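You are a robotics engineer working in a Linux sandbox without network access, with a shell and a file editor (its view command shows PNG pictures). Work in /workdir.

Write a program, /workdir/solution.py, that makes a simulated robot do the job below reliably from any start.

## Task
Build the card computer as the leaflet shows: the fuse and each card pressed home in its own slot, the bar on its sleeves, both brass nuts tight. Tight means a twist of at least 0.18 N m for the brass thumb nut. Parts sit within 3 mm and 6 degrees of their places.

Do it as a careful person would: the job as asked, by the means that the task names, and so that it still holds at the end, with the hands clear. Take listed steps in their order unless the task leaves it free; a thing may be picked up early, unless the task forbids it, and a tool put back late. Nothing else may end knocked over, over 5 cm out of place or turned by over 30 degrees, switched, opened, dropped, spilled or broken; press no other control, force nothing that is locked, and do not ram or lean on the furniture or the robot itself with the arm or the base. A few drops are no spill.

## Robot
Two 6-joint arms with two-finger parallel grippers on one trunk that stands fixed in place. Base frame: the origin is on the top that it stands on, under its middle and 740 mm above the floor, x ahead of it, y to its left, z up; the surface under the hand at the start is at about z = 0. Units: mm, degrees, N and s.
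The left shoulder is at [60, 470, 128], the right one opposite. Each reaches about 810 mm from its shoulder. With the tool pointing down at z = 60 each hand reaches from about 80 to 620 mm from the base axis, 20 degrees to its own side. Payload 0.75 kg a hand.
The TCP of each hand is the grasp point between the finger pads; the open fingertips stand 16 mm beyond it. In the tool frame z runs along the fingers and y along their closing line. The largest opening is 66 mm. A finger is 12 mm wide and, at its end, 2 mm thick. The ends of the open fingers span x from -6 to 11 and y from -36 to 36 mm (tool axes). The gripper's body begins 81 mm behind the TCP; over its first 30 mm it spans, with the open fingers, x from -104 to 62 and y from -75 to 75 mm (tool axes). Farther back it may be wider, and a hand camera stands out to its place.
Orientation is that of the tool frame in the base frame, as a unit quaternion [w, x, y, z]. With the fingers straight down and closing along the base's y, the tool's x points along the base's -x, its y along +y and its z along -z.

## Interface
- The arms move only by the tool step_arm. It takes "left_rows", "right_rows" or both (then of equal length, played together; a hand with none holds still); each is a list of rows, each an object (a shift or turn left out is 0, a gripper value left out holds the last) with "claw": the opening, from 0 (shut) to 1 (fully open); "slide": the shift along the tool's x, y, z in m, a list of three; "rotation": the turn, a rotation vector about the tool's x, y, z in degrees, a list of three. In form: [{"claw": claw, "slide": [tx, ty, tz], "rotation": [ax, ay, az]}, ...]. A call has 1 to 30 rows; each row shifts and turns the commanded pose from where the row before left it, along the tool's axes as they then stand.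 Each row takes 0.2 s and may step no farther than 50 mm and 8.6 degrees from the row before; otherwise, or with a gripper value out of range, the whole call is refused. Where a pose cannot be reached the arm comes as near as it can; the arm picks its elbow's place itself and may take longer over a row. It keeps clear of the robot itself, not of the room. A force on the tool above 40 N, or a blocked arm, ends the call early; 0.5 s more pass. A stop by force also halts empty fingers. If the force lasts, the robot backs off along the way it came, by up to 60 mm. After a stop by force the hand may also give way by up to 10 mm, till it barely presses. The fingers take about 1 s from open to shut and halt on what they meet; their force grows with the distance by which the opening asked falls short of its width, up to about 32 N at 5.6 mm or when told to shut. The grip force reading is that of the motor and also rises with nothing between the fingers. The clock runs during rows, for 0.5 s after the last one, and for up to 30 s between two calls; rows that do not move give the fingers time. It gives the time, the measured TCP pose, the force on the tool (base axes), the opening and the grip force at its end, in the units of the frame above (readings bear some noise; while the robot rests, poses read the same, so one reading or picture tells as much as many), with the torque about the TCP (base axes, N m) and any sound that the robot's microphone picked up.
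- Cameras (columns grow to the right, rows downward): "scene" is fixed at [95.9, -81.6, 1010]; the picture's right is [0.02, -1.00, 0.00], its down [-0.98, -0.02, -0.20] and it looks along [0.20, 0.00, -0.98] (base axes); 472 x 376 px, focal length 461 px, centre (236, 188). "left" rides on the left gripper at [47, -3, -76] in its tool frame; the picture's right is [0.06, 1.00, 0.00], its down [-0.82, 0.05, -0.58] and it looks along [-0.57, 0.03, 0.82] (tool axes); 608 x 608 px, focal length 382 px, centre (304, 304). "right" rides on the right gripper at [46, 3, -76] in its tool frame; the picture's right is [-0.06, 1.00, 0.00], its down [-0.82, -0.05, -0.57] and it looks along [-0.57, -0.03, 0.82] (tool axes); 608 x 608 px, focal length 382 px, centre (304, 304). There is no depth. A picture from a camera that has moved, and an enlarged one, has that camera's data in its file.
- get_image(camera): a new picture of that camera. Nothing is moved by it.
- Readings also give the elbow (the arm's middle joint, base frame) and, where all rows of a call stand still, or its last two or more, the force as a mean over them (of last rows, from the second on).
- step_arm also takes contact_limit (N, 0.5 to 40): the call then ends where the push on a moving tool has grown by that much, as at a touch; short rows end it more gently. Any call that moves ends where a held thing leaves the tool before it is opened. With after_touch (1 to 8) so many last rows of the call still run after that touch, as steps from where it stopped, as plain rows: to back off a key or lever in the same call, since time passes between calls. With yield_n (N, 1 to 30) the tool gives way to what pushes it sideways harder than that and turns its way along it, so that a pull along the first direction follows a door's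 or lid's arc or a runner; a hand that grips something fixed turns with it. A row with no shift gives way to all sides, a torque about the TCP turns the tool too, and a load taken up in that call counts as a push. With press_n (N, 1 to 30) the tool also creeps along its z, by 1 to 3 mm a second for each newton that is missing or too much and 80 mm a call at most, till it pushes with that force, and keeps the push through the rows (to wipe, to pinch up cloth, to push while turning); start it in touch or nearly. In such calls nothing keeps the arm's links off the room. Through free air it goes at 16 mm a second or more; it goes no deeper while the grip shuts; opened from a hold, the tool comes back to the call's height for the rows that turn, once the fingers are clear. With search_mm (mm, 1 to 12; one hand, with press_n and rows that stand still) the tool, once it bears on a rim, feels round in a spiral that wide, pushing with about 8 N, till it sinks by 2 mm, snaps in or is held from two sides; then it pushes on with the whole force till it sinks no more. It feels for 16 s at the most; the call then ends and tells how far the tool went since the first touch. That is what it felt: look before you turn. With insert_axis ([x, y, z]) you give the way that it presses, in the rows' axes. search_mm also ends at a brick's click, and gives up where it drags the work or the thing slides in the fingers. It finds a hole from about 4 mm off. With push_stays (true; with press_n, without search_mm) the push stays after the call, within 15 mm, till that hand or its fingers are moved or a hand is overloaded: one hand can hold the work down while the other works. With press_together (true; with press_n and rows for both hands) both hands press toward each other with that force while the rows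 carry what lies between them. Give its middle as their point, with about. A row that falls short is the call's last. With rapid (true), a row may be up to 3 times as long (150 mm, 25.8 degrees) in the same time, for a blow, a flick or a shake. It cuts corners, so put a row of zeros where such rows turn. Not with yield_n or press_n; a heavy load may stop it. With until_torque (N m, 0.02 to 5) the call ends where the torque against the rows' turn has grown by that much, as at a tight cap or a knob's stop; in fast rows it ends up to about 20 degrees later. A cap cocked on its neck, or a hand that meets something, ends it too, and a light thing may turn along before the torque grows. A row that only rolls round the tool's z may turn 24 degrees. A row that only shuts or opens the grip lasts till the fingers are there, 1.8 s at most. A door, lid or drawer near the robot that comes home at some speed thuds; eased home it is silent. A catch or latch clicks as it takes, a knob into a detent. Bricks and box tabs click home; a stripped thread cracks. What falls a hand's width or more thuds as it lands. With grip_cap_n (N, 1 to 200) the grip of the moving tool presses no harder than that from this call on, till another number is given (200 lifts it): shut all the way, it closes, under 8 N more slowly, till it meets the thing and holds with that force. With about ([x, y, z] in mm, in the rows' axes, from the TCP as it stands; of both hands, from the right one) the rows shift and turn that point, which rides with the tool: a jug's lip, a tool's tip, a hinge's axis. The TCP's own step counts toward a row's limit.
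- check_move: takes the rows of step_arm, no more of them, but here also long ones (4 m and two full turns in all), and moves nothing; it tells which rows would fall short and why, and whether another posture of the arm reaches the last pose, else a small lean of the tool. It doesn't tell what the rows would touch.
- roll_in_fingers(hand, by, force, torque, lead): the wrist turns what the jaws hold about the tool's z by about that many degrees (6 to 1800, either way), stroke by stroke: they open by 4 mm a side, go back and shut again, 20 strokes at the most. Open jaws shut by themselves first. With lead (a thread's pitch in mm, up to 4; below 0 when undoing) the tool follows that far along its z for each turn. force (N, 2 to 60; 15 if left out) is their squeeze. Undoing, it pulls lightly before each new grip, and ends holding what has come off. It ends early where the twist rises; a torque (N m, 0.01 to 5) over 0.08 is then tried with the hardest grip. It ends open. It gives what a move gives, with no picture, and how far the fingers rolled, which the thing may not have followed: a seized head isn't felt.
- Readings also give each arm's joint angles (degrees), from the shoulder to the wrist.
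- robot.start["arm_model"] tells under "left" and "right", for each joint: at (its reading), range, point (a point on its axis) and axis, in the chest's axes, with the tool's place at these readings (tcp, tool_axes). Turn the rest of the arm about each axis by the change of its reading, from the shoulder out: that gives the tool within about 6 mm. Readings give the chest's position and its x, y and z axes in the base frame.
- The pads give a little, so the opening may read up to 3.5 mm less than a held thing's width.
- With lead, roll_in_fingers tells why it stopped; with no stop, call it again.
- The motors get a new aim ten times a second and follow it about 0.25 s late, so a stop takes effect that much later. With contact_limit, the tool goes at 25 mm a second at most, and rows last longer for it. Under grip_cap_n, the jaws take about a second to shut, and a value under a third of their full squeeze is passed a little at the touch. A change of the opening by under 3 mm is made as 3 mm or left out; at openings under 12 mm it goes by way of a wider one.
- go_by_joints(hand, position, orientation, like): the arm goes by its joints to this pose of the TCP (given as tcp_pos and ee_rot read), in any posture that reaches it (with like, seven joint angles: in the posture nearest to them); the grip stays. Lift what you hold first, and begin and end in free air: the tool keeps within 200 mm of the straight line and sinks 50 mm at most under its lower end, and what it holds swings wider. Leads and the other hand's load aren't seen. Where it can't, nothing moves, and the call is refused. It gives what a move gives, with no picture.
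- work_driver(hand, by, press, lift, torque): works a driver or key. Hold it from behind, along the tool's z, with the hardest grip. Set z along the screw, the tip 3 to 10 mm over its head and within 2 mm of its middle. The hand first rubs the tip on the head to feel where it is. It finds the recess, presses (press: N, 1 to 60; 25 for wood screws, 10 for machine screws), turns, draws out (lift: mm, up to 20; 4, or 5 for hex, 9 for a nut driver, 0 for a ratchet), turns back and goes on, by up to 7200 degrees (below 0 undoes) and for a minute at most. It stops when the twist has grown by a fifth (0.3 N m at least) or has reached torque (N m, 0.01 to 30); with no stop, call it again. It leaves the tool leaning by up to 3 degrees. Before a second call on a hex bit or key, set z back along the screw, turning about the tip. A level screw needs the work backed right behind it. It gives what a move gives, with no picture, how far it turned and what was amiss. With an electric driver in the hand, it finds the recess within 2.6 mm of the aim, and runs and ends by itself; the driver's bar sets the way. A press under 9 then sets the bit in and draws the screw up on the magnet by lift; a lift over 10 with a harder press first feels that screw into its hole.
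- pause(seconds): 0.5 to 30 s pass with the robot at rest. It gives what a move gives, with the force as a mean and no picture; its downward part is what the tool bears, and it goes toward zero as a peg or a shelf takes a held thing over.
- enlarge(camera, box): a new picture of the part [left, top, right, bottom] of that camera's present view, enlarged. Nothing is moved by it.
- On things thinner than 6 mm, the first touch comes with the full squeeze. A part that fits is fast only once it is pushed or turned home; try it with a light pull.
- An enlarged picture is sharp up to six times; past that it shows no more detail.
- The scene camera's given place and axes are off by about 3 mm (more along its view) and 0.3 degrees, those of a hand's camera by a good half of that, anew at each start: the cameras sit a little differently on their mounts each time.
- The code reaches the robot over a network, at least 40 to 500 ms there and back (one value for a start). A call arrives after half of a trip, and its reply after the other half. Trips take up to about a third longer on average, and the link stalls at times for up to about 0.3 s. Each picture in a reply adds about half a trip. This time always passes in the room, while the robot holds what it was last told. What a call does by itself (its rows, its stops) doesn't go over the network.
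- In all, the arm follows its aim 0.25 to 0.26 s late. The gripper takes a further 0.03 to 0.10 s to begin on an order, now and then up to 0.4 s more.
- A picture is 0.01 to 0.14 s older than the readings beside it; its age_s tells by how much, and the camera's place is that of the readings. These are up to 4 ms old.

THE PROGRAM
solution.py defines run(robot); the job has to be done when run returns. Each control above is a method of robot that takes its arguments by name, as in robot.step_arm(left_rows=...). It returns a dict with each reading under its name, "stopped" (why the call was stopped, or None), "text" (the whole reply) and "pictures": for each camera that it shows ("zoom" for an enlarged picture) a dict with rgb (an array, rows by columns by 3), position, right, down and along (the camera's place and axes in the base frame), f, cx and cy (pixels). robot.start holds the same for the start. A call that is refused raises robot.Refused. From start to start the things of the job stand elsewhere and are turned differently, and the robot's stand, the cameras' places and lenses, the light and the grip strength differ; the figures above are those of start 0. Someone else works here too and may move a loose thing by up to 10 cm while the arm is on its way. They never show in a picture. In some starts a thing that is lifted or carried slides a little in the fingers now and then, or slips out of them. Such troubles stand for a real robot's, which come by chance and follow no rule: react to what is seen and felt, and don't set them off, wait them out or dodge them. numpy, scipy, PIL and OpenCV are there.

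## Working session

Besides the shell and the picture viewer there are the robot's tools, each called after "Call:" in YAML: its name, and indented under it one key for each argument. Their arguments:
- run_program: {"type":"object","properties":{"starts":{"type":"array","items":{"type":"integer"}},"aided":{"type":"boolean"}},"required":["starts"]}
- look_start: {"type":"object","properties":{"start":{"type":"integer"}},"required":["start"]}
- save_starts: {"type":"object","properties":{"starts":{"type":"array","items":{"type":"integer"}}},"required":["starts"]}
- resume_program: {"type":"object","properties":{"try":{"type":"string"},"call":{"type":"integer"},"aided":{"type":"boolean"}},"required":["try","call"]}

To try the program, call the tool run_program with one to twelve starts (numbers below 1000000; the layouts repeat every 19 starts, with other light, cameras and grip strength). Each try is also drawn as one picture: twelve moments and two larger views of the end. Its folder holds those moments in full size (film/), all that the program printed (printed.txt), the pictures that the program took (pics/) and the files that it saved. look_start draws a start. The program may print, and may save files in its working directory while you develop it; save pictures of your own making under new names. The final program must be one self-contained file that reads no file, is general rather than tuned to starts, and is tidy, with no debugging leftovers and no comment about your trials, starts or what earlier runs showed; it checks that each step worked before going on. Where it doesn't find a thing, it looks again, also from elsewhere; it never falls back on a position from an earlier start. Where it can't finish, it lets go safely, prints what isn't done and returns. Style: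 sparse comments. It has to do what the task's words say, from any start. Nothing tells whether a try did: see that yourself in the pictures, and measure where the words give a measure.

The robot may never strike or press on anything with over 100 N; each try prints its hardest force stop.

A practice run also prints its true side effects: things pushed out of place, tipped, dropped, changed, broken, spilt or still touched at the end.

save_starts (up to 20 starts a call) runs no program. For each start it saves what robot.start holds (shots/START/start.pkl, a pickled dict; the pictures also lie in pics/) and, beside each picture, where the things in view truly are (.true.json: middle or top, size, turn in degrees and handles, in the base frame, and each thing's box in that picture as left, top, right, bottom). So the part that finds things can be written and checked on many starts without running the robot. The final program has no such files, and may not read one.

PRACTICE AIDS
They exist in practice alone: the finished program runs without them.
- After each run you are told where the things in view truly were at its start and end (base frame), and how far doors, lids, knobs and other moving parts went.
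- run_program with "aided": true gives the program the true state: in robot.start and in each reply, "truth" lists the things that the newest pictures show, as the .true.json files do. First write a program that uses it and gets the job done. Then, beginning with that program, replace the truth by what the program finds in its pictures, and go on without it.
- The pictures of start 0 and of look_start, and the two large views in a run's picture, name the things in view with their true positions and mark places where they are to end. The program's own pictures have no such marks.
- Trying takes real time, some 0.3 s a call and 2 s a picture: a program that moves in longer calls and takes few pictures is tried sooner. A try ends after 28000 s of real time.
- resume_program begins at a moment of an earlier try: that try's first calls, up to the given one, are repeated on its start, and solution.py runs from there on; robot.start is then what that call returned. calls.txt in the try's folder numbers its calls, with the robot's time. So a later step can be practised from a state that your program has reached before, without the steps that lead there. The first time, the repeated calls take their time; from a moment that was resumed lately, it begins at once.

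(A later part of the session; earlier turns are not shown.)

Call:
run_program:
  starts: [1]

```text
start 1: the program ran to its end; ended at 89 s after 106 calls; force stops 0; side effects: none; picture: runs/004_start1/film.png
truly, at the start (base frame, mm): holding bar middle [282.0, -267.0, 18.0], turned -89.0 degrees; spacer sleeve middle [382.0, 119.0, 46.0], turned 74.0 degrees; spacer sleeve middle [369.0, 74.0, 46.0], turned 74.0 degrees; processor card middle [231.0, 17.0, 44.0], turned -92.0 degrees; memory card middle [135.0, 20.0, 44.0], turned -92.0 degrees; program card middle [295.0, 14.0, 44.0], turned -92.0 degrees; video card middle [167.0, 19.0, 44.0], turned -92.0 degrees; sound card middle [263.0, 15.0, 44.0], turned -92.0 degrees; serial card middle [199.0, 18.0, 44.0], turned -92.0 degrees; green blade fuse middle [444.0, -149.0, 4.0], turned -174.0 degrees; brass thumb nut middle [420.0, -356.0, 7.0], turned 129.0 degrees; brass thumb nut middle [236.0, -366.0, 7.0], turned 38.0 degrees; black thumb nut middle [285.0, 321.0, 79.0], turned -90.0 degrees; red scrap tray middle [355.0, 432.0, 14.0], turned -90.0 degrees; pink bar rest middle [282.0, -267.0, 7.0], turned -89.0 degrees; burnt regulator module middle [240.0, 412.0, 29.0], turned -90.0 degrees
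truly, at the end (base frame, mm): holding bar middle [282.0, -267.0, 18.0], turned -89.0 degrees; spacer sleeve middle [382.0, 119.0, 46.0], turned 74.0 degrees; memory card middle [135.0, 20.0, 44.0], turned -92.0 degrees; video card middle [167.0, 19.0, 44.0], turned -92.0 degrees; serial card middle [199.0, 18.0, 44.0], turned -92.0 degrees; green blade fuse middle [444.0, -149.0, 4.0], turned -174.0 degrees; brass thumb nut middle [420.0, -356.0, 7.0], turned 129.0 degrees; brass thumb nut middle [236.0, -366.0, 7.0], turned 38.0 degrees; pink bar rest middle [282.0, -267.0, 7.0], turned -89.0 degrees; pink card holder middle [216.0, 17.0, 18.0], turned -92.0 degrees; black thumb nut middle [285.0, 321.0, 79.0], turned -90.0 degrees; red scrap tray middle [355.0, 432.0, 14.0], turned -90.0 degrees; burnt regulator module middle [240.0, 412.0, 29.0], turned -90.0 degrees; power supply leaflet middle [564.0, 312.0, 133.0], turned -90.0 degrees; pink module holder middle [235.0, 415.0, 11.0], turned -90.0 degrees; power supply cover middle [285.0, 263.0, 53.0], turned -90.0 degrees
58.5, 1.5, 0.0, 95.1, -0.1, 83.5, 58.6] [1.9, 4.1, 2.1]
ax2 -1 39.0 [ 251.1 -158.9  192.3] [0.001, 0.001, 1.0, -0.001] [58.5, 1.5, 0.0, 95.1, -0.1, 83.5, 58.6] [1.0, 1.4, 1.3]
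ax2 -1 40.0 [ 251.1 -159.   192.3] [0.001, 0.001, 1.0, -0.001] [58.5, 1.5, 0.0, 95.1, -0.1, 83.5, 58.6] [1.5, 0.4, 0.0]
ax2 -1 41.0 [ 251.1 -159.   192.3] [0.001, 0.001, 1.0, -0.001] [58.5, 1.4, 0.0, 95.2, -0.1, 83.5, 58.6] [1.0, 0.0, -0.9]
ax2 -1 41.9 [ 250.8 -159.4  192.5] [0.0, 0.001, 1.0, -0.002] [58.5, 1.4, 0.0, 95.1, -0.1, 83.6, 58.6] [-0.1, -0.2, -1.5]
ax2 -1 42.8 [ 250.5 -159.9  192.7] [0.0, 0.001, 1.0, -0.004] [58.5, 1.4, 0.0, 95.1, -0.1, 83.8, 58.6] [-1.3, -1.1, -2.6]
ax2 -1 43.8 [ 250.5 -159.9  193.7] [-0.001, 0.001, 1.0, -0.004] [58.5, 1.4, 0.0, 94.9, -0.1, 84.1, 58.6] [-0.9, -1.5, -3.5]
ax2 -1 44.7 [ 250.5 -160.   194.6] [-0.001, 0.001, 1.0, -0.004] [58.5, 1.4, 0.0, 94.7, -0.1, 84.3, 58.6] [-1.8, -2.3, -3.1]
go right [ 150.5 -159.4  256.9] err [ 0.5  0.6 -3.1] [-0.69 -0.23 -0.11] [74.0, -6.2, 0.0, 91.7, -0.4, 95.2, 74.0] [0.5, 0.4, -2.5]
go right [ 169.3 -158.8  183. ] err [-0.7  1.2 13. ] [ 1.72 -0.69  0.11] [70.7, -6.1, 0.0, 105.6, -0.1, 78.6, 70.5] [0.1, 0.4, 1.9]
go right [ 247.4 -162.5  164.4] err [-2.6 -2.5 -5.6] [-0.44  0.29  0.17] [52.2, 7.4, 0.0, 94.3, 11.8, 88.2, 50.5] [-4.3, -4.4, -2.2]
go right [ 329.7 -157.8  199. ] err [-0.3  2.2 -1. ] [-0.14  0.02 -0.08] [40.2, 25.8, 0.0, 64.2, 20.4, 112.5, 44.4] [-5.6, -4.9, -3.2]
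go right [ 274.  -200.   165.3] err [ 4.   0.  -4.7] [-0.65  0.97 -0.32] [51.4, -0.8, 0.0, 103.1, 0.4, 78.8, -38.5] [4.0, 3.7, 2.1]
go right [ 267.6 -161.7  195.7] err [-2.4 -1.7  5.7] [ 1.12 -1.05  0.6 ] [61.4, 13.1, 0.0, 81.2, -10.2, 101.8, -29.7] [-3.0, -6.0, -2.4]
go right [ 331.  -197.4  163.3] err [ 1.   2.6 -6.7] [-1.29  0.78 -0.18] [45.3, 6.8, 0.0, 94.0, -0.4, 80.7, -54.6] [3.5, 3.9, 1.2]
go right [ 199.5 -200.9  172. ] err [-0.5 -0.9  2. ] [ 0.13 -0.19 -0.11] [62.7, -9.5, 0.0, 111.5, -0.1, 77.9, -7.2] [2.5, 4.0, 0.9]
go right [ 199.3 -200.8  171.7] err [-0.7 -0.8  1.7] [ 0.13 -0.32  0.28] [62.8, -9.6, 0.0, 111.6, -0.2, 77.8, 17.5] [2.0, 2.8, 2.6]
go right [ 258.3 -160.8  202.9] err [-1.7 -0.8  2.9] [ 0.65 -0.16  0.16] [57.2, 1.2, 0.0, 93.4, 0.2, 84.8, 146.9] [-2.3, -2.6, -2.6]
go right [ 328.8 -161.9  200.1] err [-1.2 -1.9  0.1] [-0.23  0.31  0.08] [47.0, 3.8, 0.0, 91.3, 4.1, 76.1, 156.1] [-4.0, -4.1, -0.5]
go right [ 204.9 -156.   193.7] err [ 4.9  4.  -6.3] [-0.06  0.32 -0.72] [65.1, -2.1, 0.0, 99.1, 0.2, 83.2, 135.8] [2.2, 5.8, 0.0]
```

```bash
cd /workdir; head -42 runs/004_start1/printed.txt | sed -e 's/\[-\?0\.0[0-9]*, -\?0.0[0-9]*, 1.0, -\?0.0[0-9]*\]//' ; ls runs/004_start1; python3 -c "
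import cv2,numpy as np,pickle
L=pickle.load(open('runs/004_start1/log.pkl','rb'))['log']
ims=[cv2.resize(p['rgb'][:,:,::-1],(380,380),interpolation=cv2.INTER_AREA) for p in L if p['box'] is None]
cv2.imwrite('pics/a.png',np.vstack([np.hstack(ims[i*4:i*4+4]) for i in range(3)]))
"
```

```text
go right [ 251.8 -160.9  201.6] err [ 1.8 -0.9  1.6] [ 0.34 -0.34 -0.11] [58.3, 0.7, 0.0, 94.2, -0.2, 84.7, 58.4] [1.4, 1.3, 2.0]
zero 3.2 [ 251.7 -161.   201.4]  [58.3, 0.8, 0.0, 94.2, -0.2, 84.6, 58.4] [0.9, 0.8, 2.3]
zero 4.1 [ 251.6 -161.   201.2]  [58.3, 0.8, 0.0, 94.3, -0.2, 84.6, 58.4] [0.8, 0.4, 2.3]
zero 5.1 [ 251.5 -160.9  201.1]  [58.3, 0.8, 0.0, 94.3, -0.2, 84.6, 58.4] [0.9, 0.9, 2.5]
ax0 1 6.0 [ 251.1 -160.7  201. ]  [58.4, 0.8, 0.0, 94.3, -0.2, 84.6, 58.5] [-0.1, 0.1, 0.8]
ax0 1 6.9 [ 250.1 -160.2  200.9]  [58.6, 0.8, 0.0, 94.3, -0.2, 84.6, 58.7] [0.8, 1.4, 1.1]
ax0 1 7.8 [ 248.2 -159.3  200.6]  [58.9, 0.8, 0.0, 94.4, -0.2, 84.6, 58.9] [1.8, 1.9, 2.2]
ax0 1 8.8 [ 247.4 -159.4  199.7]  [59.0, 0.8, 0.0, 94.5, -0.2, 84.6, 59.0] [1.6, 2.1, 1.9]
ax0 1 9.7 [ 247.3 -159.4  199.6]  [59.0, 0.8, 0.0, 94.6, -0.2, 84.6, 59.1] [0.9, 1.0, 1.1]
ax0 1 10.7 [ 246.4 -159.1  199.6]  [59.1, 0.7, 0.0, 94.6, -0.2, 84.6, 59.2] [0.9, 2.1, 2.1]
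ax0 1 11.7 [ 245.5 -159.4  198.8]  [59.3, 0.7, 0.0, 94.8, -0.2, 84.6, 59.3] [2.0, 3.2, 2.5]
ax0 -1 12.6 [ 245.4 -159.4  198.7]  [59.3, 0.7, 0.0, 94.8, -0.2, 84.5, 59.3] [2.4, 2.1, 2.5]
ax0 -1 13.6 [ 245.3 -159.5  198.6]  [59.3, 0.7, 0.0, 94.8, -0.2, 84.5, 59.3] [1.9, 1.4, 1.7]
ax0 -1 14.5 [ 245.4 -159.5  198.6]  [59.3, 0.7, 0.0, 94.8, -0.2, 84.5, 59.3] [-0.6, 0.9, -1.2]
ax0 -1 15.4 [ 246.3 -159.8  198.5]  [59.1, 0.7, 0.0, 94.8, -0.2, 84.5, 59.1] [-0.4, -0.5, -0.2]
ax0 -1 16.4 [ 246.9 -160.2  198.7]  [59.0, 0.7, 0.0, 94.8, -0.1, 84.5, 59.0] [-2.1, -1.9, -1.1]
ax0 -1 17.3 [ 247.9 -160.7  198.6]  [58.8, 0.7, 0.0, 94.8, -0.1, 84.5, 58.8] [-2.1, -1.9, -1.2]
ax0 -1 18.2 [ 248.2 -160.1  199.5]  [58.8, 0.7, 0.0, 94.6, -0.1, 84.5, 58.8] [-2.5, -3.8, -2.7]
ax1 1 19.2 [ 248.8 -159.6  200.7]  [58.8, 0.7, 0.0, 94.4, -0.1, 84.5, 58.8] [-3.2, -2.8, -3.0]
ax1 1 20.1 [ 249.  -159.3  200.9]  [58.8, 0.8, 0.0, 94.3, -0.1, 84.5, 58.8] [-2.5, -4.7, -1.7]
ax1 1 21.1 [ 249.1 -158.9  201. ]  [58.8, 0.8, 0.0, 94.2, -0.1, 84.5, 58.8] [-2.5, -4.6, -2.4]
ax1 1 22.0 [ 249.3 -158.6  200.7]  [58.8, 0.9, 0.0, 94.2, -0.1, 84.6, 58.8] [-1.8, -3.5, -1.6]
ax1 1 23.0 [ 249.6 -157.8  200. ]  [58.8, 1.1, 0.0, 94.1, -0.1, 84.6, 58.9] [-1.8, -4.4, -1.5]
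ax1 1 24.0 [ 250.3 -156.2  201.4]  [58.9, 1.2, 0.0, 93.7, -0.1, 84.6, 58.9] [-2.8, -5.3, -3.3]
ax1 1 24.9 [ 250.5 -155.   200.7]  [58.9, 1.5, 0.0, 93.4, -0.1, 84.6, 59.0] [-2.3, -4.6, -2.0]
ax1 -1 25.8 [ 250.7 -154.5  201.2]  [58.9, 1.6, 0.0, 93.3, -0.1, 84.6, 59.0] [0.2, -1.6, -0.5]
ax1 -1 26.8 [ 250.7 -154.5  201.1]  [58.9, 1.6, 0.0, 93.3, -0.1, 84.6, 59.0] [0.2, -0.5, 0.6]
ax1 -1 27.7 [ 250.7 -154.6  201. ]  [58.9, 1.6, 0.0, 93.3, -0.1, 84.6, 58.9] [1.2, 1.3, 1.7]
ax1 -1 28.6 [ 250.8 -154.8  200.9]  [58.9, 1.6, 0.0, 93.3, -0.1, 84.6, 58.9] [0.0, 1.4, 0.5]
ax1 -1 29.6 [ 250.7 -155.7  200.1]  [58.8, 1.6, 0.0, 93.5, -0.1, 84.6, 58.9] [1.3, 2.6, 2.3]
ax1 -1 30.5 [ 250.7 -156.1  199.2]  [58.8, 1.6, 0.0, 93.6, -0.1, 84.6, 58.8] [1.9, 3.1, 2.1]
ax1 -1 31.5 [ 251.5 -158.3  197.7]  [58.5, 1.6, 0.0, 94.0, -0.1, 84.6, 58.6] [2.9, 3.4, 1.8]
ax2 1 32.4 [ 251.2 -158.8  196.7]  [58.5, 1.5, 0.0, 94.2, -0.1, 84.6, 58.6] [1.2, 3.2, 2.6]
ax2 1 33.4 [ 251.2 -158.9  196.5]  [58.5, 1.5, 0.0, 94.2, -0.1, 84.5, 58.6] [1.5, 4.1, 2.2]
ax2 1 34.3 [ 251.  -159.   195.7]  [58.5, 1.5, 0.0, 94.4, -0.1, 84.3, 58.6] [2.3, 4.4, 2.2]
ax2 1 35.2 [ 250.9 -158.7  194.7]  [58.5, 1.5, 0.0, 94.6, -0.1, 84.1, 58.6] [1.6, 3.3, 1.8]
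ax2 1 36.2 [ 251.  -159.2  193.1]  [58.5, 1.5, 0.0, 94.9, -0.1, 83.8, 58.6] [2.6, 2.8, 1.6]
ax2 1 37.1 [ 251.1 -159.   193. ]  [58.5, 1.5, 0.0, 95.0, -0.1, 83.7, 58.6] [1.5, 3.8, 2.3]
ax2 1 38.1 [ 251.2 -158.8  192.5]  [58.5, 1.5, 0.0, 95.1, -0.1, 83.5, 58.6] [1.9, 4.1, 2.1]
ax2 -1 39.0 [ 251.1 -158.9  192.3]  [58.5, 1.5, 0.0, 95.1, -0.1, 83.5, 58.6] [1.0, 1.4, 1.3]
ax2 -1 40.0 [ 251.1 -159.   192.3]  [58.5, 1.5, 0.0, 95.1, -0.1, 83.5, 58.6] [1.5, 0.4, 0.0]
ax2 -1 41.0 [ 251.1 -159.   192.3]  [58.5, 1.4, 0.0, 95.2, -0.1, 83.5, 58.6] [1.0, 0.0, -0.9]
calls.txt
film
film.png
log.pkl
pics
printed.txt
solution.py
```

View /workdir/pics/a.png

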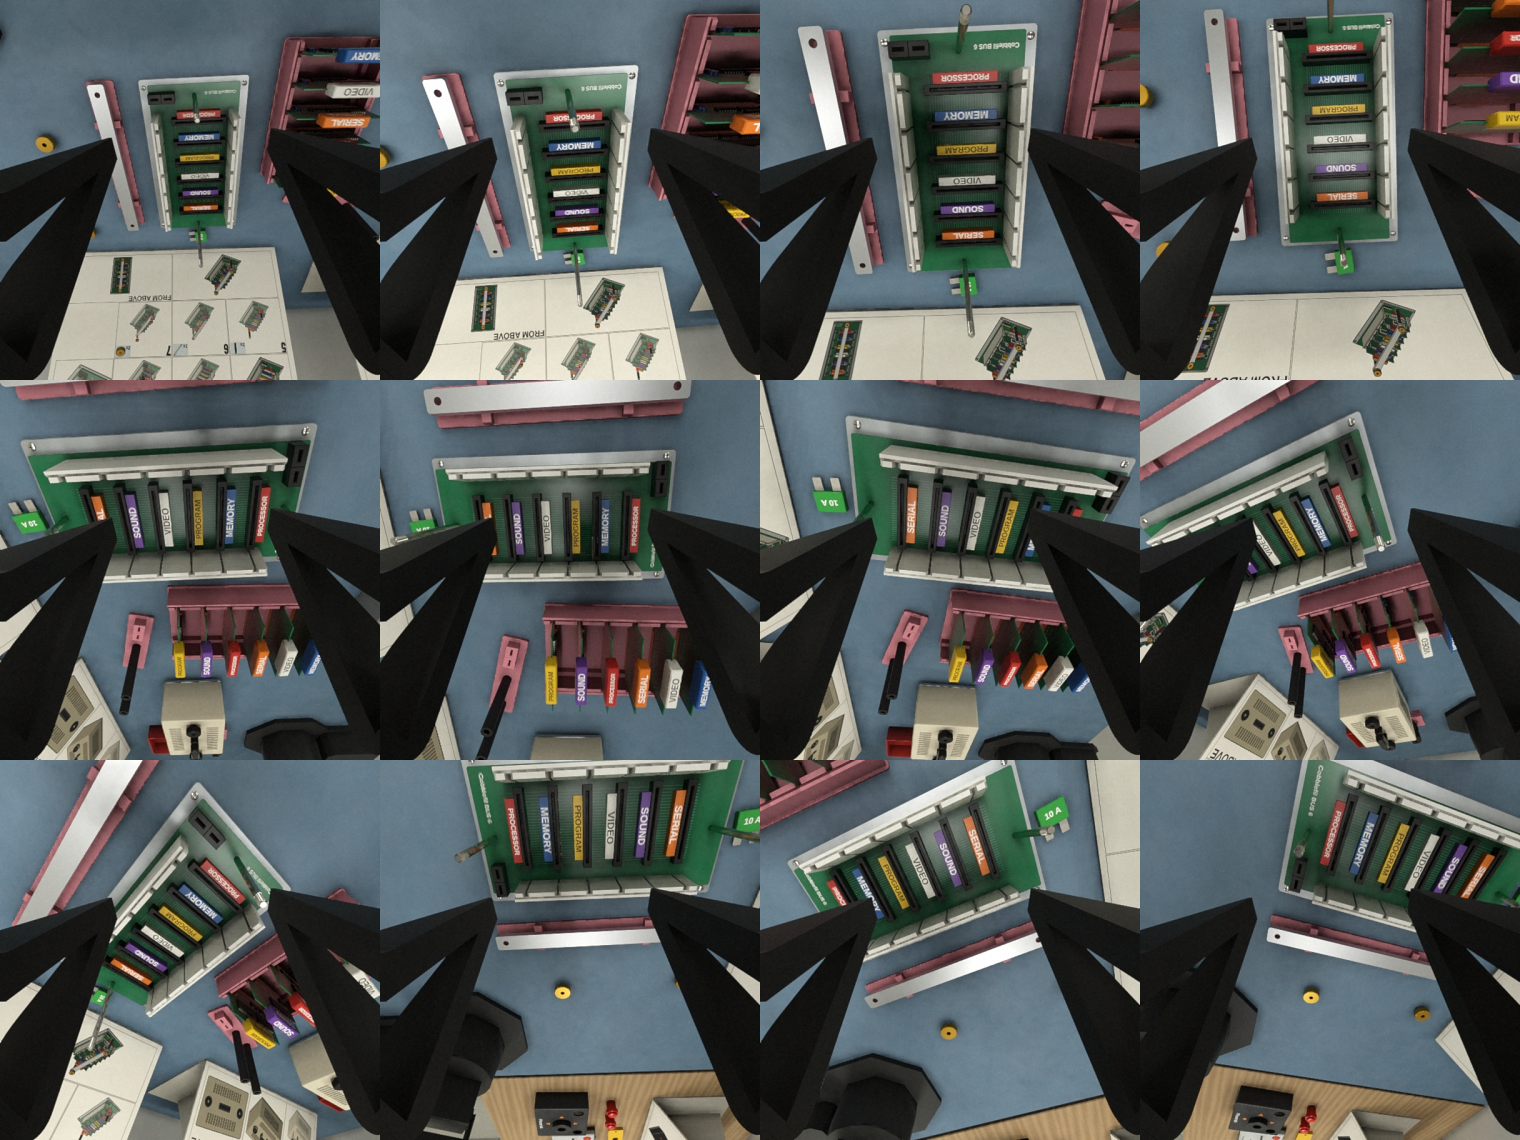

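```bash
cd /workdir; python3 -c "
import cv2,numpy as np,pickle
L=pickle.load(open('runs/004_start1/log.pkl','rb'))['log']
ims=[L[i]['rgb'][:,:,::-1] for i in (9,10,21,22)]
cv2.imwrite('pics/a.png',np.vstack([np.hstack(ims[:2]),np.hstack(ims[2:])]))
"
```

```text
(no output)
```

View /workdir/pics/a.png

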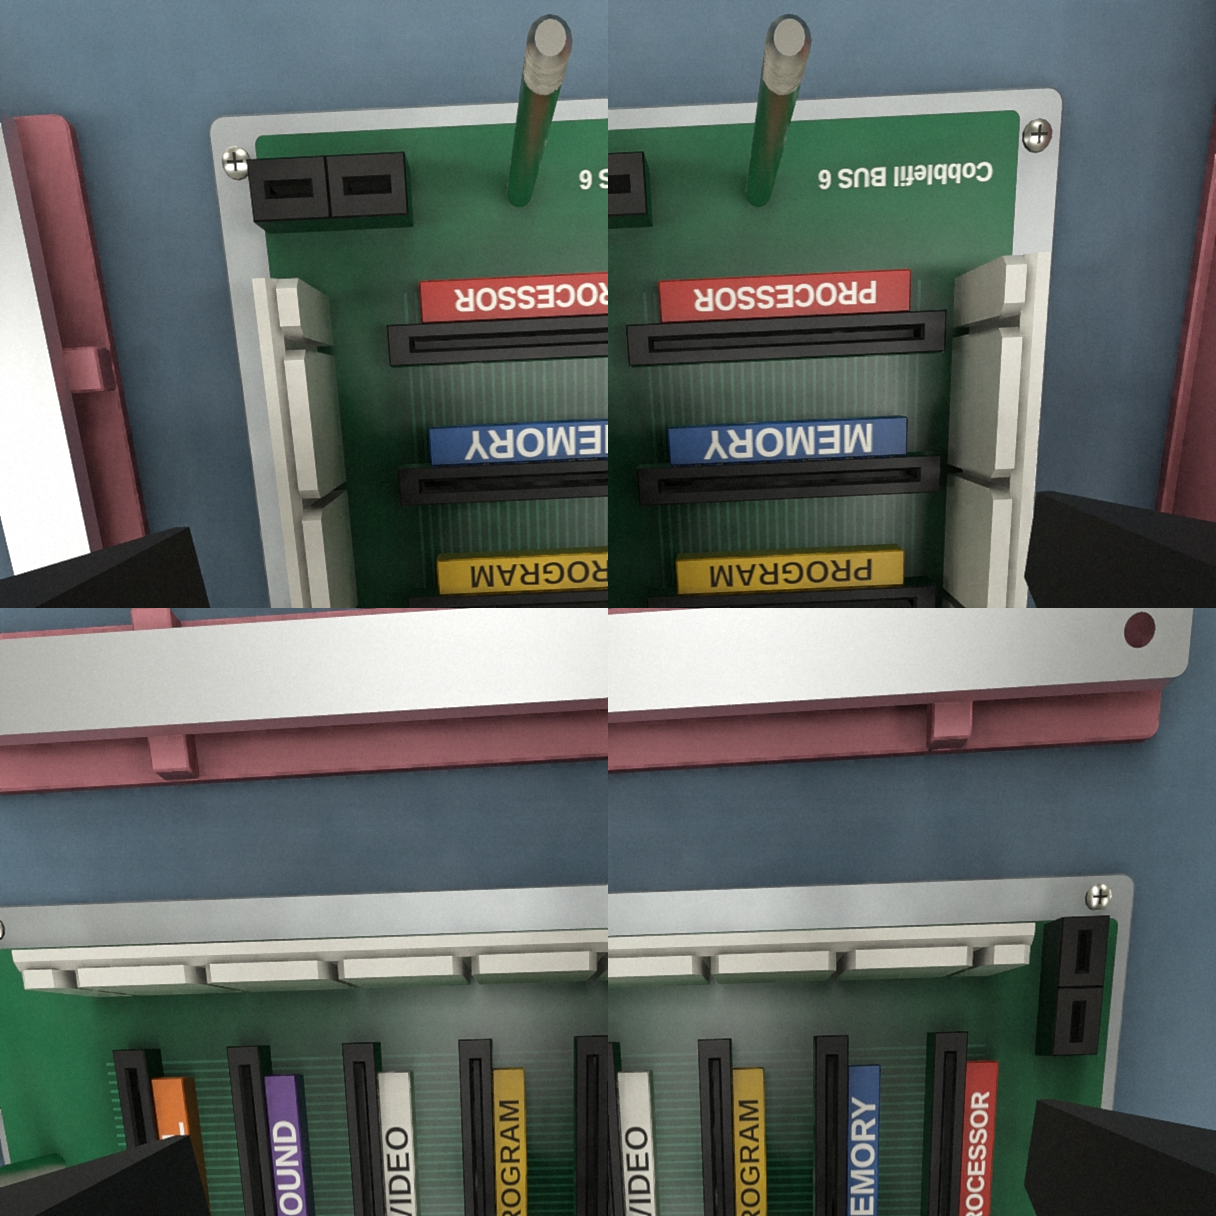

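```bash
cd /workdir; cat > dev/sfm.py <<'EOF'
import cv2,numpy as np,pickle,sys
from scipy.spatial.transform import Rotation as Ro
from scipy.optimize import least_squares
np.set_printoptions(precision=2,suppress=True,linewidth=160)
L=pickle.load(open('runs/004_start1/log.pkl','rb'))['log']
def T_of(p):
    T=np.eye(4); R=np.array([p['right'],p['down'],p['along']]).T; u,_,vt=np.linalg.svd(R); T[:3,:3]=u@vt; T[:3,3]=p['position']; return T
def ray(p,uv): 
    T=T_of(p); d=T[:3,:3]@np.array([(uv[0]-p['cx'])/p['f'],(uv[1]-p['cy'])/p['f'],1]); return T[:3,3],d
def onz(p,uv,z):
    o,d=ray(p,uv); return o+d*(z-o[2])/d[2]
if __name__=='__main__':
    for i in (8,9,10): print(L[i]['f'],L[i]['cx'],L[i]['cy'])
    for n,i,uv,z in [('screwA',9,(236,162),4),('screwB',10,(429,134),4),('screwA',22,(491,288),4),('rodbase',9,(520,198),8),('fh',9,(249,159),22),('fh',9,(405,152),22),('fh',9,(409,199),22),('fh',22,(502,307),22),('fh',22,(490,444),22),('red',10,(51,281),18),('red',10,(302,270),18),('red',10,(302,311),18),('red',22,(390,453),18),('con',10,(19,326),18),('con',10,(338,310),18),('con',10,(337,349),18),('con',22,(319,425),18),('g',9,(252,279),50),('g',10,(443,252),50),('g',22,(427,315),50),('barhole',22,(531,21),22),('plate',9,(209,118),3),('plate',10,(455,88),3),('pcb',9,(255,135),8),('pcb',10,(412,110),8)]:
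        print(n,i,onz(L[i],uv,z))
EOF
python3 dev/sfm.py
```

```text
381.9 304.0 304.0
914.2 488.3 727.7
914.2 119.7 727.7
screwA 9 [ 167.01 -221.37    4.  ]
screwB 10 [169.16 -90.41   4.  ]
screwA 22 [ 169.81 -222.27    4.  ]
rodbase 9 [ 179.08 -155.08    8.  ]
fh 9 [ 170.68 -213.96   22.  ]
fh 9 [ 171.38 -179.85   22.  ]
fh 9 [ 180.36 -179.74   22.  ]
fh 22 [ 172.77 -214.99   22.  ]
fh 22 [ 173.65 -181.18   22.  ]
red 10 [ 196.32 -178.92   18.  ]
red 10 [ 197.33 -121.51   18.  ]
red 10 [ 205.88 -121.41   18.  ]
red 22 [ 199.18 -180.12   18.  ]
con 10 [ 205.37 -187.17   18.  ]
con 10 [ 206.14 -113.14   18.  ]
con 10 [ 214.48 -113.16   18.  ]
con 22 [ 218.62 -188.39   18.  ]
g 9 [ 197.66 -209.71   50.  ]
g 10 [199.21 -99.49  50.  ]
g 22 [ 199.53 -210.61   50.  ]
barhole 22 [ 170.21 -277.71   22.  ]
plate 9 [ 157.56 -226.61    3.  ]
plate 10 [160.21 -84.78   3.  ]
pcb 9 [ 162.83 -215.2     8.  ]
pcb 10 [165.12 -95.62   8.  ]
```

```bash
cd /workdir; cat > dev/fit.py <<'EOF'
import cv2,numpy as np,pickle,sys
from scipy.spatial.transform import Rotation as Ro
from scipy.optimize import least_squares
from scipy.ndimage import map_coordinates
np.set_printoptions(precision=2,suppress=True,linewidth=160)
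def T_of(p):
    T=np.eye(4); R=np.array([p['right'],p['down'],p['along']]).T; u,_,vt=np.linalg.svd(R); T[:3,:3]=u@vt; T[:3,3]=p['position']; return T
def SE(v):
    T=np.eye(4); T[:3,:3]=Ro.from_rotvec(v[3:],degrees=True).as_matrix(); T[:3,3]=v[:3]; return T
def vec(T): return np.r_[T[:3,3],Ro.from_matrix(T[:3,:3]).as_rotvec(degrees=True)]
inv=np.linalg.inv
def ap(T,P): return P@T[:3,:3].T+T[:3,3]
def proj(p,C,P):
    Q=ap(inv(C),P); z=np.maximum(Q[...,2],1e-3); return np.stack([Q[...,0]/z*p['f']+p['cx']-.5,Q[...,1]/z*p['f']+p['cy']-.5],-1)
def rect(x0,x1,y0,y1,z,r=0,sides='xXyY'):
    E={'x':[(x0,y0+r,z),(x0,y1-r,z)],'X':[(x1,y0+r,z),(x1,y1-r,z)],'y':[(x0+r,y0,z),(x1-r,y0,z)],'Y':[(x0+r,y1,z),(x1-r,y1,z)]}
    return [E[s] for s in sides]
def hidden(o,P,boxes,m=0.3):
    B=np.array(boxes,float); lo=B[:,0::2]+m; hi=B[:,1::2]-m
    d=(P-o); d[np.abs(d)<1e-9]=1e-9
    t0=(lo[None]-o)/d[:,None]; t1=(hi[None]-o)/d[:,None]
    a=np.minimum(t0,t1).max(2); b=np.maximum(t0,t1).min(2)
    return ((a<b)&(a<0.999)&(b>0)).any(1)
def prep(p,s=1.0):
    if 'g' not in p: p['g']=cv2.GaussianBlur(np.sqrt(p['rgb'].astype(np.float32))*16,(0,0),s)
    return p['g']
def fingers(p,uv):
    u=(uv[:,0]-p['cx'])/p['f']*381.9+304; v=(uv[:,1]-p['cy'])/p['f']*381.9+304
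    L=np.array([(-20,270),(182,212),(196,255),(70,620),(-20,620)],np.float32); R=np.array([(630,255),(425,198),(420,240),(560,620),(630,620)],np.float32)
    return np.array([cv2.pointPolygonTest(L,(float(a),float(b)),False)>0 or cv2.pointPolygonTest(R,(float(a),float(b)),False)>0 for a,b in zip(u,v)])
def match(p,C,E,boxes,Rmm,sp=2.0,mask=fingers,thr=3.0):
    E=np.array(E,float); ids=[];ts=[]
    for i,(a,b) in enumerate(E):
        n=max(1,int(np.linalg.norm(b-a)/sp)); ids+=[i]*n; ts+=list(0.08+0.84*(np.arange(n)+.5)/n)
    ids=np.array(ids); ts=np.array(ts); P=E[ids,0]+(E[ids,1]-E[ids,0])*ts[:,None]
    D=E[ids,1]-E[ids,0]; D/=np.linalg.norm(D,axis=1)[:,None]
    uv=proj(p,C,P); t=proj(p,C,P+.1*D)-uv; t/=np.linalg.norm(t,axis=1)[:,None]+1e-12; n=np.c_[-t[:,1],t[:,0]]
    z=ap(inv(C),P)[:,2]; H,W=p['rgb'].shape[:2]
    ok=(z>10)&(uv[:,0]>4)&(uv[:,0]<W-5)&(uv[:,1]>4)&(uv[:,1]<H-5)&~hidden(C[:3,3],P,boxes)
    if mask is not None: ok&=~mask(p,uv)
    ids,ts,uv,n,t,z=ids[ok],ts[ok],uv[ok],n[ok],t[ok],z[ok]
    if not len(ids): return ids,ts,uv,n
    Rp=np.maximum(Rmm*p['f']/z,1.5); K=int(Rp.max())+2; s=np.arange(-K,K+.1,.5)
    g=prep(p); prof=0
    for k in (-1.5,0,1.5):
        q=(uv[:,None]+n[:,None]*s[None,:,None]+t[:,None]*k).astype(np.float32)
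        prof=prof+cv2.remap(g,q[...,0],q[...,1],cv2.INTER_LINEAR,borderMode=cv2.BORDER_REPLICATE)/3
    G=np.linalg.norm(prof[:,2:]-prof[:,:-2],axis=2); s=s[1:-1]
    pk=(G[:,1:-1]>=G[:,2:])&(G[:,1:-1]>G[:,:-2])&(G[:,1:-1]>thr)&(np.abs(s[1:-1])[None]<Rp[:,None])
    sc=np.where(pk,np.sqrt(G[:,1:-1])*np.exp(-(s[1:-1][None]/Rp[:,None])**2),0)
    j=sc.argmax(1)+1; r=np.arange(len(j)); ok=sc.max(1)>0
    a,b,c=G[r,j-1],G[r,j],G[r,j+1]; off=s[j]+.5*.5*(a-c)/(a-2*b+c-1e-9)
    return ids[ok],ts[ok],(uv+n*off[:,None])[ok],n[ok]
def draw(p,C,E,boxes,scale=1,mask=None,col=(0,255,255)):
    im=cv2.resize(np.ascontiguousarray(p['rgb'][:,:,::-1]),None,fx=scale,fy=scale,interpolation=cv2.INTER_CUBIC)
    E=np.array(E,float)
    for a,b in E:
        n=max(2,int(np.linalg.norm(b-a)/1.0)); P=a+(b-a)*np.linspace(0,1,n)[:,None]
        ok=~hidden(C[:3,3],P,boxes)&(ap(inv(C),P)[:,2]>5); uv=(proj(p,C,P)+.5)*scale-.5
        for q in uv[ok]:
            x,y=int(round(q[0])),int(round(q[1]))
            if 0<=x<im.shape[1] and 0<=y<im.shape[0]: im[y,x]=col
    return im
def bundle(model,par,free,groups,Cs,sched,fixscale=None,mask=fingers,verbose=True):
    par=dict(par); Cs=list(Cs)
    for Rmm,fit in sched:
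        E,boxes=model(par); names=free if fit else []
        M=[[(p,)+match(p,C,E,boxes,Rmm,mask=mask) for p in g] for g,C in zip(groups,Cs)]
        for it in range(3):
            E=np.array(model(par)[0],float); dE=[(np.array(model({**par,k:par[k]+.01})[0],float)-E)/.01 for k in names]
            N=len(names)+6*len(Cs); A=np.eye(N)*1e-2; b=np.zeros(N); rs=[]
            for gi,(g,C) in enumerate(zip(M,Cs)):
                for p,ids,ts,uv,n in g:
                    if not len(ids): continue
                    pt=lambda E:E[ids,0]+(E[ids,1]-E[ids,0])*ts[:,None]
                    P=pt(E); sc=(ap(inv(C),P)[:,2]/p['f'])
                    f=lambda C,P:((proj(p,C,P)-uv)*n).sum(1)*sc
                    r=f(C,P); J=np.zeros((len(r),N))
                    for k in range(len(names)): J[:,k]=(f(C,P+.01*pt(dE[k]))-r)/.01
                    for k in range(6): J[:,len(names)+6*gi+k]=(f(SE(np.eye(6)[k]*.01)@C,P)-r)/.01
                    w=1/(1+(r/(Rmm/4))**2)/sc**1; A+=J.T@(J*w[:,None]); b-=J.T@(r*w); rs.append(r)
            d=np.linalg.solve(A,b)
            for k,nm in enumerate(names): par[nm]+=d[k]
            Cs=[SE(d[len(names)+6*i:len(names)+6*i+6])@C for i,C in enumerate(Cs)]
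        r=np.concatenate(rs)
        if verbose: print(Rmm,len(r),'med',np.median(np.abs(r)).round(3))
    return par,Cs
EOF
cat > dev/board_fit.py <<'EOF'
import sys; sys.path.insert(0,'dev')
from fit import *
par=dict(px0=-135,px1=135,py=71,pz=3,bx0=-130,bx1=130,by=60,bz=8,pitch=32,cw=4.3,cy0=-31,cy1=43,cz=18,lw=13.3,ly0=-23,ly1=35,lz=17,gx=93,gy=55,gz=50,gm=51.5,gi=47,gs=3.2,gs0=1.1,fx0=-123,fx1=-113,fy0=-58,fy1=-24,fz=22,ch=4)
def model(q):
    E=[];B=[]; q=type('o',(),q)
    E+=rect(q.px0,q.px1,-q.py,q.py,q.pz,5); B.append((q.px0,q.px1,-q.py,q.py,0,q.pz))
    E+=rect(q.bx0,q.bx1,-q.by,q.by,q.bz,4); B.append((q.bx0,q.bx1,-q.by,q.by,q.pz,q.bz))
    xs=[(i-2.5)*q.pitch for i in range(6)]
    for x in xs:
        E+=rect(x-q.cw,x+q.cw,q.cy0,q.cy1,q.cz,0,'XyY'); B.append((x-q.cw,x+q.cw,q.cy0,q.cy1,q.bz,q.cz))
        E+=rect(x-q.lw,x-q.cw,q.ly0,q.ly1,q.lz,0,'xyY'); B.append((x-q.lw,x-q.cw,q.ly0,q.ly1,q.bz,q.lz))
        E+=rect(x-q.cw,x+q.cw,q.cy0,q.cy1,q.cz,0,'x')
    for s in (-1,1):
        E+=[[(-q.gx,s*q.gy,q.gz),(q.gx,s*q.gy,q.gz)]]
        B.append((-q.gx,q.gx,*sorted((s*q.gi,s*q.gy)),q.bz,q.gz))
        for x in (-q.gx,q.gx): E+=[[(x,s*q.gi,q.gz),(x,s*q.gy,q.gz)],[(x,s*q.gi,q.bz),(x,s*q.gi,q.gz)]]
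        b=[-q.gx]+[x+d for x in xs for d in(-q.gs,q.gs)]+[q.gx]
        for x0,x1 in zip(b[::2],b[1::2]):
            E+=[[(x0,s*q.gi,q.gz),(x1,s*q.gi,q.gz)],[(x0,s*q.gi,q.bz),(x1,s*q.gi,q.bz)]]
        for x in xs:
            for d in (-1,1): E+=[[(x+d*q.gs,s*q.gi,q.gz),(x+d*q.gs,s*q.gm,q.gz)],[(x+d*q.gs0,s*q.gi,q.bz),(x+d*q.gs0,s*q.gi,q.gz-q.ch)]]
    E+=rect(q.fx0,q.fx1,q.fy0,q.fy1,q.fz); B.append((q.fx0,q.fx1,q.fy0,q.fy1,q.bz,q.fz))
    return E,B
if __name__=='__main__':
    L=pickle.load(open('runs/004_start1/log.pkl','rb'))['log']
    groups=[L[i:i+4] for i in range(0,len(L),4)]
    TB=SE(np.array([292,-157,0,0,0,-1.]))
    Cs=[inv(TB)@T_of(g[0]) for g in groups]
    free=[k for k in par if k not in('pitch','pz','gm','ch')]
    p2,Cs=bundle(model,par,free,groups,Cs,[(6,0),(5,0),(4,0),(4,1),(3,1),(3,1),(2,1),(2,1),(1.5,1),(1,1),(1,1),(.7,1),(.7,1)])
    print({k:round(float(v),2) for k,v in p2.items()})
    for g,C in zip(groups,Cs): print(vec(T_of(g[0])@inv(C)))
    pickle.dump((p2,Cs),open('dev/board1.pkl','wb'))
    E,B=model(p2)
    ims=[draw(L[i],Cs[i//4],E,B) for i in (9,7,22,38)]
    cv2.imwrite('pics/a.png',np.vstack([np.hstack(ims[:2]),np.hstack(ims[2:])]))
EOF
time python3 dev/board_fit.py
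```

```text
6 56817 med 0.83
5 56463 med 0.63
4 56327 med 0.543
4 56036 med 0.4
3 56176 med 0.31
3 55302 med 0.257
2 54162 med 0.211
2 54344 med 0.192
1.5 53116 med 0.161
1 51334 med 0.134
1 50925 med 0.122
0.7 49582 med 0.106
0.7 49526 med 0.104
{'px0': -131.64, 'px1': 131.57, 'py': 71.57, 'pz': 3.0, 'bx0': -131.18, 'bx1': 129.54, 'by': 60.08, 'bz': 9.5, 'pitch': 32.0, 'cw': 4.86, 'cy0': -31.77, 'cy1': 42.13, 'cz': 20.6, 'lw': 13.33, 'ly0': -23.82, 'ly1': 33.88, 'lz': 19.95, 'gx': 92.0, 'gy': 55.12, 'gz': 52.06, 'gm': 51.5, 'gi': 46.47, 'gs': 3.12, 'gs0': 1.11, 'fx0': -125.68, 'fx1': -113.9, 'fy0': -60.91, 'fy1': -24.88, 'fz': 14.26, 'ch': 4.0}
[ 294.59 -161.93   -3.31   -1.64   -0.14   -1.1 ]
[ 293.98 -158.97   -3.29   -1.6    -0.02   -0.96]
[ 289.78 -156.84   -2.81   -1.71    0.51   -0.65]
[ 287.86 -156.4    -0.52   -1.74    0.84   -0.39]
[ 291.15 -156.73   -3.9    -1.38    0.57   -0.95]
[ 293.23 -158.69   -1.19   -1.52   -0.06   -1.18]
[ 289.78 -154.47   -2.12    3.32    0.82   -0.95]
[ 292.89 -158.76   -4.41   -1.49    0.17   -0.98]
[ 292.9  -158.37   -4.25   -1.5     0.25   -0.97]
[ 291.88 -157.72   -3.6    -1.59    0.43   -1.01]
[ 289.64 -155.06   -3.12   -1.39    1.     -0.88]
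[ 293.53 -158.91   -3.48   -1.66    0.18   -0.99]
real	0m18.526s
user	0m25.603s
sys	0m0.476s
```

View /workdir/pics/a.png

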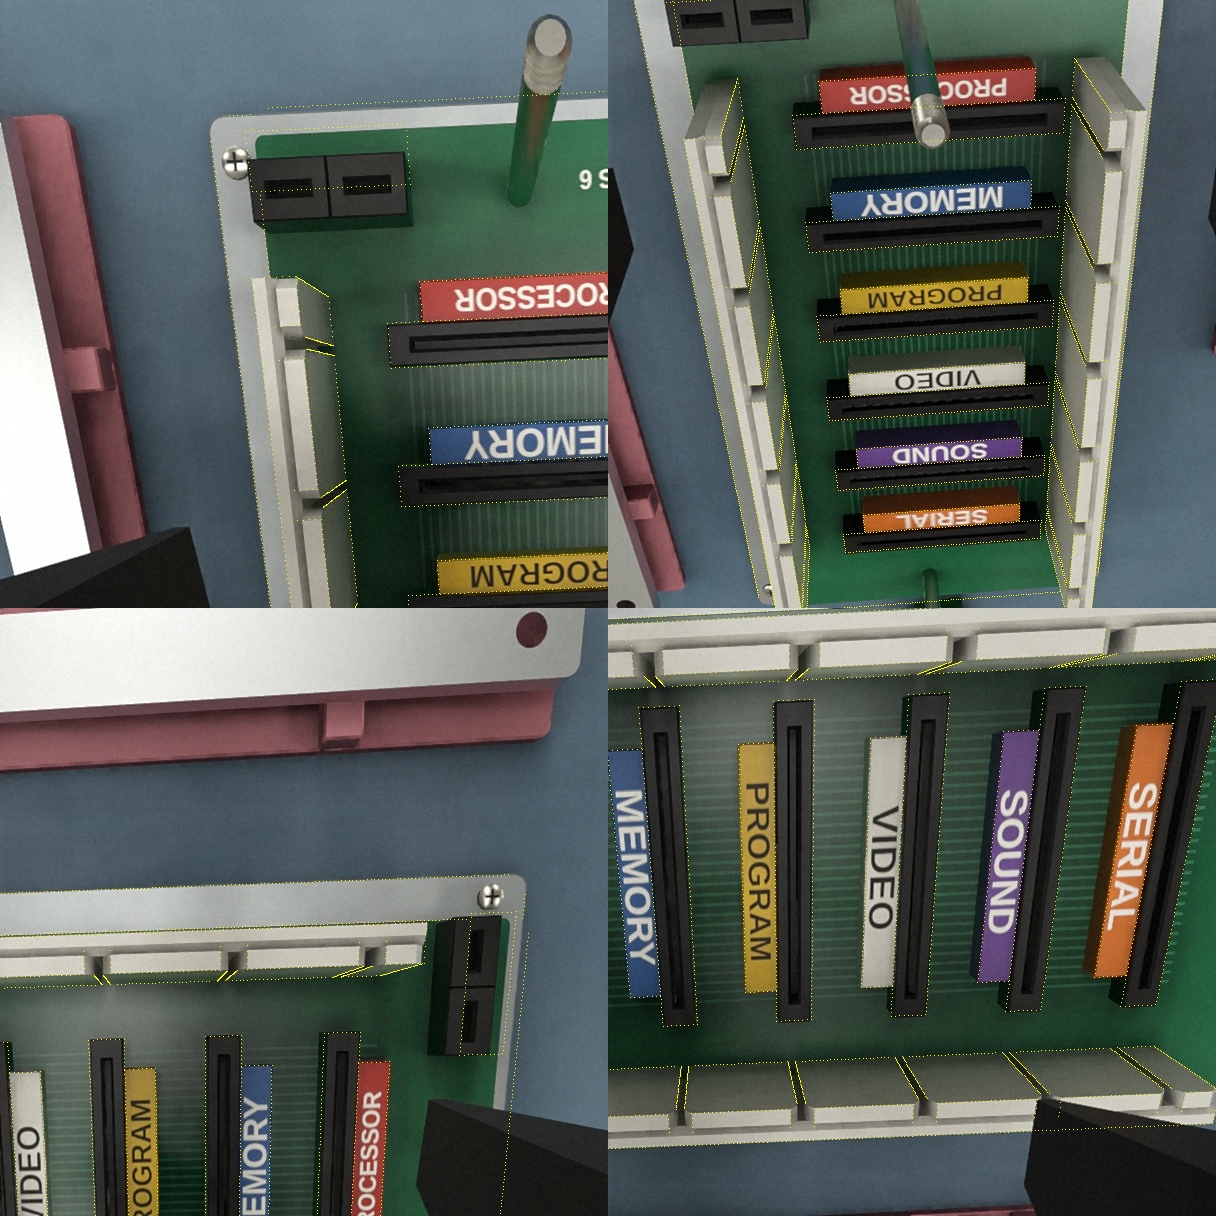

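```bash
cd /workdir; cat > dev/b2.py <<'EOF'
import sys; sys.path.insert(0,'dev')
from board_fit import *
L=pickle.load(open('runs/004_start1/log.pkl','rb'))['log']
groups=[L[i:i+4] for i in range(0,len(L),4)]
p2,Cs=pickle.load(open('dev/board1.pkl','rb'))
def tri(obs):
    A=np.zeros((3,3));b=np.zeros(3)
    for i,uv in obs:
        p=L[i];C=Cs[i//4]; d=C[:3,:3]@np.array([(uv[0]+.5-p['cx'])/p['f'],(uv[1]+.5-p['cy'])/p['f'],1]); d/=np.linalg.norm(d); M=np.eye(3)-np.outer(d,d); A+=M; b+=M@C[:3,3]
    return np.linalg.solve(A,b)
print('rod top',tri([(9,(550,37)),(7,(932-608,134))]))
print('screwA',tri([(9,(236,162)),(22,(491,288))]))
print('fh',tri([(9,(249,159)),(22,(502,307))]),tri([(9,(405,152)),(22,(490,444))]),tri([(9,(409,199)),(22,(448,446))]))
print('slit',tri([(9,(289,188)),(22,(476,341))]),tri([(9,(367,185)),(22,(470,412))]))
Cs[6]=inv(SE(np.array([289.8,-154.5,-3,-1.4,.8,-.9])))@T_of(groups[6][0])
p2.update(px0=-131,px1=131,bx0=-125.5,bx1=125.5,fx0=-119,fx1=-109.5,fy0=-58,fy1=-24,fz=23)
free=[k for k in par if k not in('pitch','pz','gm','ch')]
p2,Cs=bundle(model,p2,free,groups,Cs,[(2,0),(2,1),(2,1),(1.5,1),(1,1),(1,1),(.7,1),(.7,1)],verbose=False)
print({k:round(float(v),2) for k,v in p2.items()})
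for g,C in zip(groups,Cs): print(vec(T_of(g[0])@inv(C)),g[0]['r']['right_joint angles'])
pickle.dump((p2,Cs),open('dev/board2.pkl','wb'))
EOF
python3 dev/b2.py
```

```text
rod top [-112.02   -0.1   109.52]
screwA [-122.1   -66.04    4.03]
fh [-118.29  -58.79   24.64] [-118.03  -25.22   25.61] [-110.9   -25.23   13.98]
slit [-112.56  -50.94   24.28] [-111.94  -33.62   26.43]
{'px0': -131.57, 'px1': 131.56, 'py': 71.55, 'pz': 3.0, 'bx0': -125.95, 'bx1': 125.96, 'by': 60.11, 'bz': 9.46, 'pitch': 32.0, 'cw': 4.85, 'cy0': -31.51, 'cy1': 42.16, 'cz': 20.61, 'lw': 13.34, 'ly0': -23.82, 'ly1': 33.88, 'lz': 19.99, 'gx': 92.01, 'gy': 55.12, 'gz': 52.01, 'gm': 51.5, 'gi': 46.47, 'gs': 3.12, 'gs0': 1.11, 'fx0': -117.82, 'fx1': -110.29, 'fy0': -58.72, 'fy1': -25.35, 'fz': 26.27, 'ch': 4.0}
[ 294.56 -161.93   -3.29   -1.64   -0.11   -1.1 ] [74.0, -6.2, 0.0, 91.7, -0.4, 95.2, 74.0]
[ 293.99 -158.97   -3.28   -1.6    -0.03   -0.96] [70.7, -6.1, 0.0, 105.6, -0.1, 78.6, 70.5]
[ 289.78 -156.85   -2.81   -1.71    0.53   -0.64] [52.2, 7.4, 0.0, 94.3, 11.8, 88.2, 50.5]
[ 287.88 -156.4    -0.46   -1.74    0.8    -0.39] [40.2, 25.8, 0.0, 64.2, 20.4, 112.5, 44.4]
[ 291.16 -156.71   -3.89   -1.37    0.56   -0.96] [51.4, -0.8, 0.0, 103.1, 0.4, 78.8, -38.5]
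[ 293.22 -158.68   -1.13   -1.51   -0.04   -1.18] [61.4, 13.1, 0.0, 81.2, -10.2, 101.8, -29.7]
[ 289.87 -155.     -2.81   -1.28    0.76   -0.98] [45.3, 6.8, 0.0, 94.0, -0.4, 80.7, -54.6]
[ 292.81 -158.77   -4.35   -1.5     0.26   -0.97] [62.7, -9.5, 0.0, 111.5, -0.1, 77.9, -7.2]
[ 292.89 -158.36   -4.25   -1.5     0.27   -0.96] [62.8, -9.6, 0.0, 111.6, -0.2, 77.8, 17.5]
[ 291.88 -157.73   -3.57   -1.6     0.41   -1.01] [57.2, 1.2, 0.0, 93.4, 0.2, 84.8, 146.9]
[ 289.64 -155.06   -3.1    -1.39    1.     -0.88] [47.0, 3.8, 0.0, 91.3, 4.1, 76.1, 156.1]
[ 293.48 -158.91   -3.44   -1.66    0.24   -0.99] [65.1, -2.1, 0.0, 99.1, 0.2, 83.2, 135.8]
```

```bash
cd /workdir; cat > dev/coarse.py <<'EOF'
import sys; sys.path.insert(0,'dev')
from board_fit import *
import json
def rectify(p,C,z,box=(-50,650,-480,320),res=2.):
    x=np.arange(box[0],box[1],res); y=np.arange(box[2],box[3],res)
    P=np.stack(np.broadcast_arrays(x[:,None],y[None,:],z),-1).astype(float)
    uv=proj(p,C,P).astype(np.float32)
    return cv2.remap(p['rgb'],uv[...,0],uv[...,1],cv2.INTER_LINEAR)
COL=[(200,50,50),(45,85,160),(180,140,35),(210,208,195),(105,60,160),(225,115,40)]
def feat(im):
    f=np.log(im.astype(np.float32)+12); m=f.mean(2,keepdims=True); return np.dstack([f-m,0.35*m])
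def board_tpl(res):
    n=int(220/res); x=(np.arange(n)-n/2+.5)*res; return x
def find_board(p,C):
    res=2.; im=feat(rectify(p,C,20.))
    best=[]
    g=(np.arange(101)-50)*res
    for yaw in range(-40,41,3):
        c,s=np.cos(np.radians(yaw)),np.sin(np.radians(yaw))
        X=c*g[:,None]+s*g[None,:]; Y=-s*g[:,None]+c*g[None,:]
        t=np.zeros((101,101,3),np.uint8); t[:]=(35,95,55)
        for i,col in enumerate(COL):
            x=X-(i-2.5)*32
            t[(abs(x)<4.9)&(abs(Y-5)<37)]=(35,35,35); t[(abs(x+9.5)<5)&(abs(Y-5)<29)]=col
        m=((abs(X)<100)&(abs(Y-5)<30)).astype(np.float32)
        t=cv2.GaussianBlur(feat(t),(0,0),.8); t-= (t*m[...,None]).sum((0,1))/m.sum(); t*=m[...,None]
        num=cv2.filter2D(im[...,0],-1,t[...,0])
        for k in (1,2,3): num+=cv2.filter2D(im[...,k],-1,t[...,k])
        var=cv2.filter2D((im**2).sum(2),-1,m)-sum(cv2.filter2D(im[...,k],-1,m)**2 for k in range(4))/m.sum()
        sc=num/np.sqrt((np.maximum(var,0)+.01*m.sum())*(t**2).sum())
        i,j=np.unravel_index(sc.argmax(),sc.shape); best.append((sc[i,j],-50+i*res,-480+j*res,yaw))
    return max(best)
if __name__=='__main__':
    out={}
    for i in range(19):
        d=pickle.load(open(f'shots/{i}/start.pkl','rb'))
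        r=[find_board(d['pictures'][c],T_of(d['pictures'][c])) for c in('scene','right')]
        print(i,np.array(r[0]),np.array(r[1])); out[i]=max(r)
    pickle.dump(out,open('dev/boards.pkl','wb'))
EOF
time python3 dev/coarse.py
```

```text
0 [  0.65 332.   -98.    -1.  ] [  0.63 350.   -92.    -1.  ]
1 [   0.32  286.   -148.     -1.  ] [   0.27  288.   -156.     -1.  ]
2 [  0.55 336.   -98.     2.  ] [  0.52 354.   -96.    -1.  ]
3 [  0.32 434.   140.    -1.  ] [   0.72  336.   -104.     -1.  ]
4 [   0.48  290.   -156.      2.  ] [   0.43  282.   -162.      2.  ]
5 [   0.67  242.   -148.     -1.  ] [   0.21  252.   -162.     -4.  ]
6 [   0.61  340.   -104.      2.  ] [   0.52  354.   -122.     -1.  ]
7 [   0.71  348.   -198.     -1.  ] [   0.57  324.   -184.     -4.  ]
8 [   0.64  332.   -102.      2.  ] [  0.63 342.   -98.    -1.  ]
9 [  0.67 338.   -98.    -1.  ] [  0.63 346.   -94.    -1.  ]
10 [  0.53 334.   -94.     2.  ] [  0.52 340.   -92.    -1.  ]
11 [   0.62  290.   -200.      2.  ] [   0.17  408.   -380.    -16.  ]
12 [   0.5  336.  -104.    -1. ] [  0.64 336.   -92.    -4.  ]
13 [   0.48  348.   -102.     -1.  ] [  0.61 336.   -86.    -1.  ]
14 [  0.31 332.   -92.    -1.  ] [  0.64 348.   -92.    -4.  ]
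15 [   0.51  338.   -104.      2.  ] [  0.48 352.   -82.    -4.  ]
16 [   0.58  342.   -194.     -1.  ] [   0.48  344.   -192.     -7.  ]
17 [  0.48 336.   -82.    -1.  ] [   0.52  332.   -110.     -1.  ]
18 [   0.63  288.   -152.     -1.  ] [   0.39  274.   -134.     -7.  ]
real	0m46.743s
user	0m46.477s
sys	0m0.315s
```

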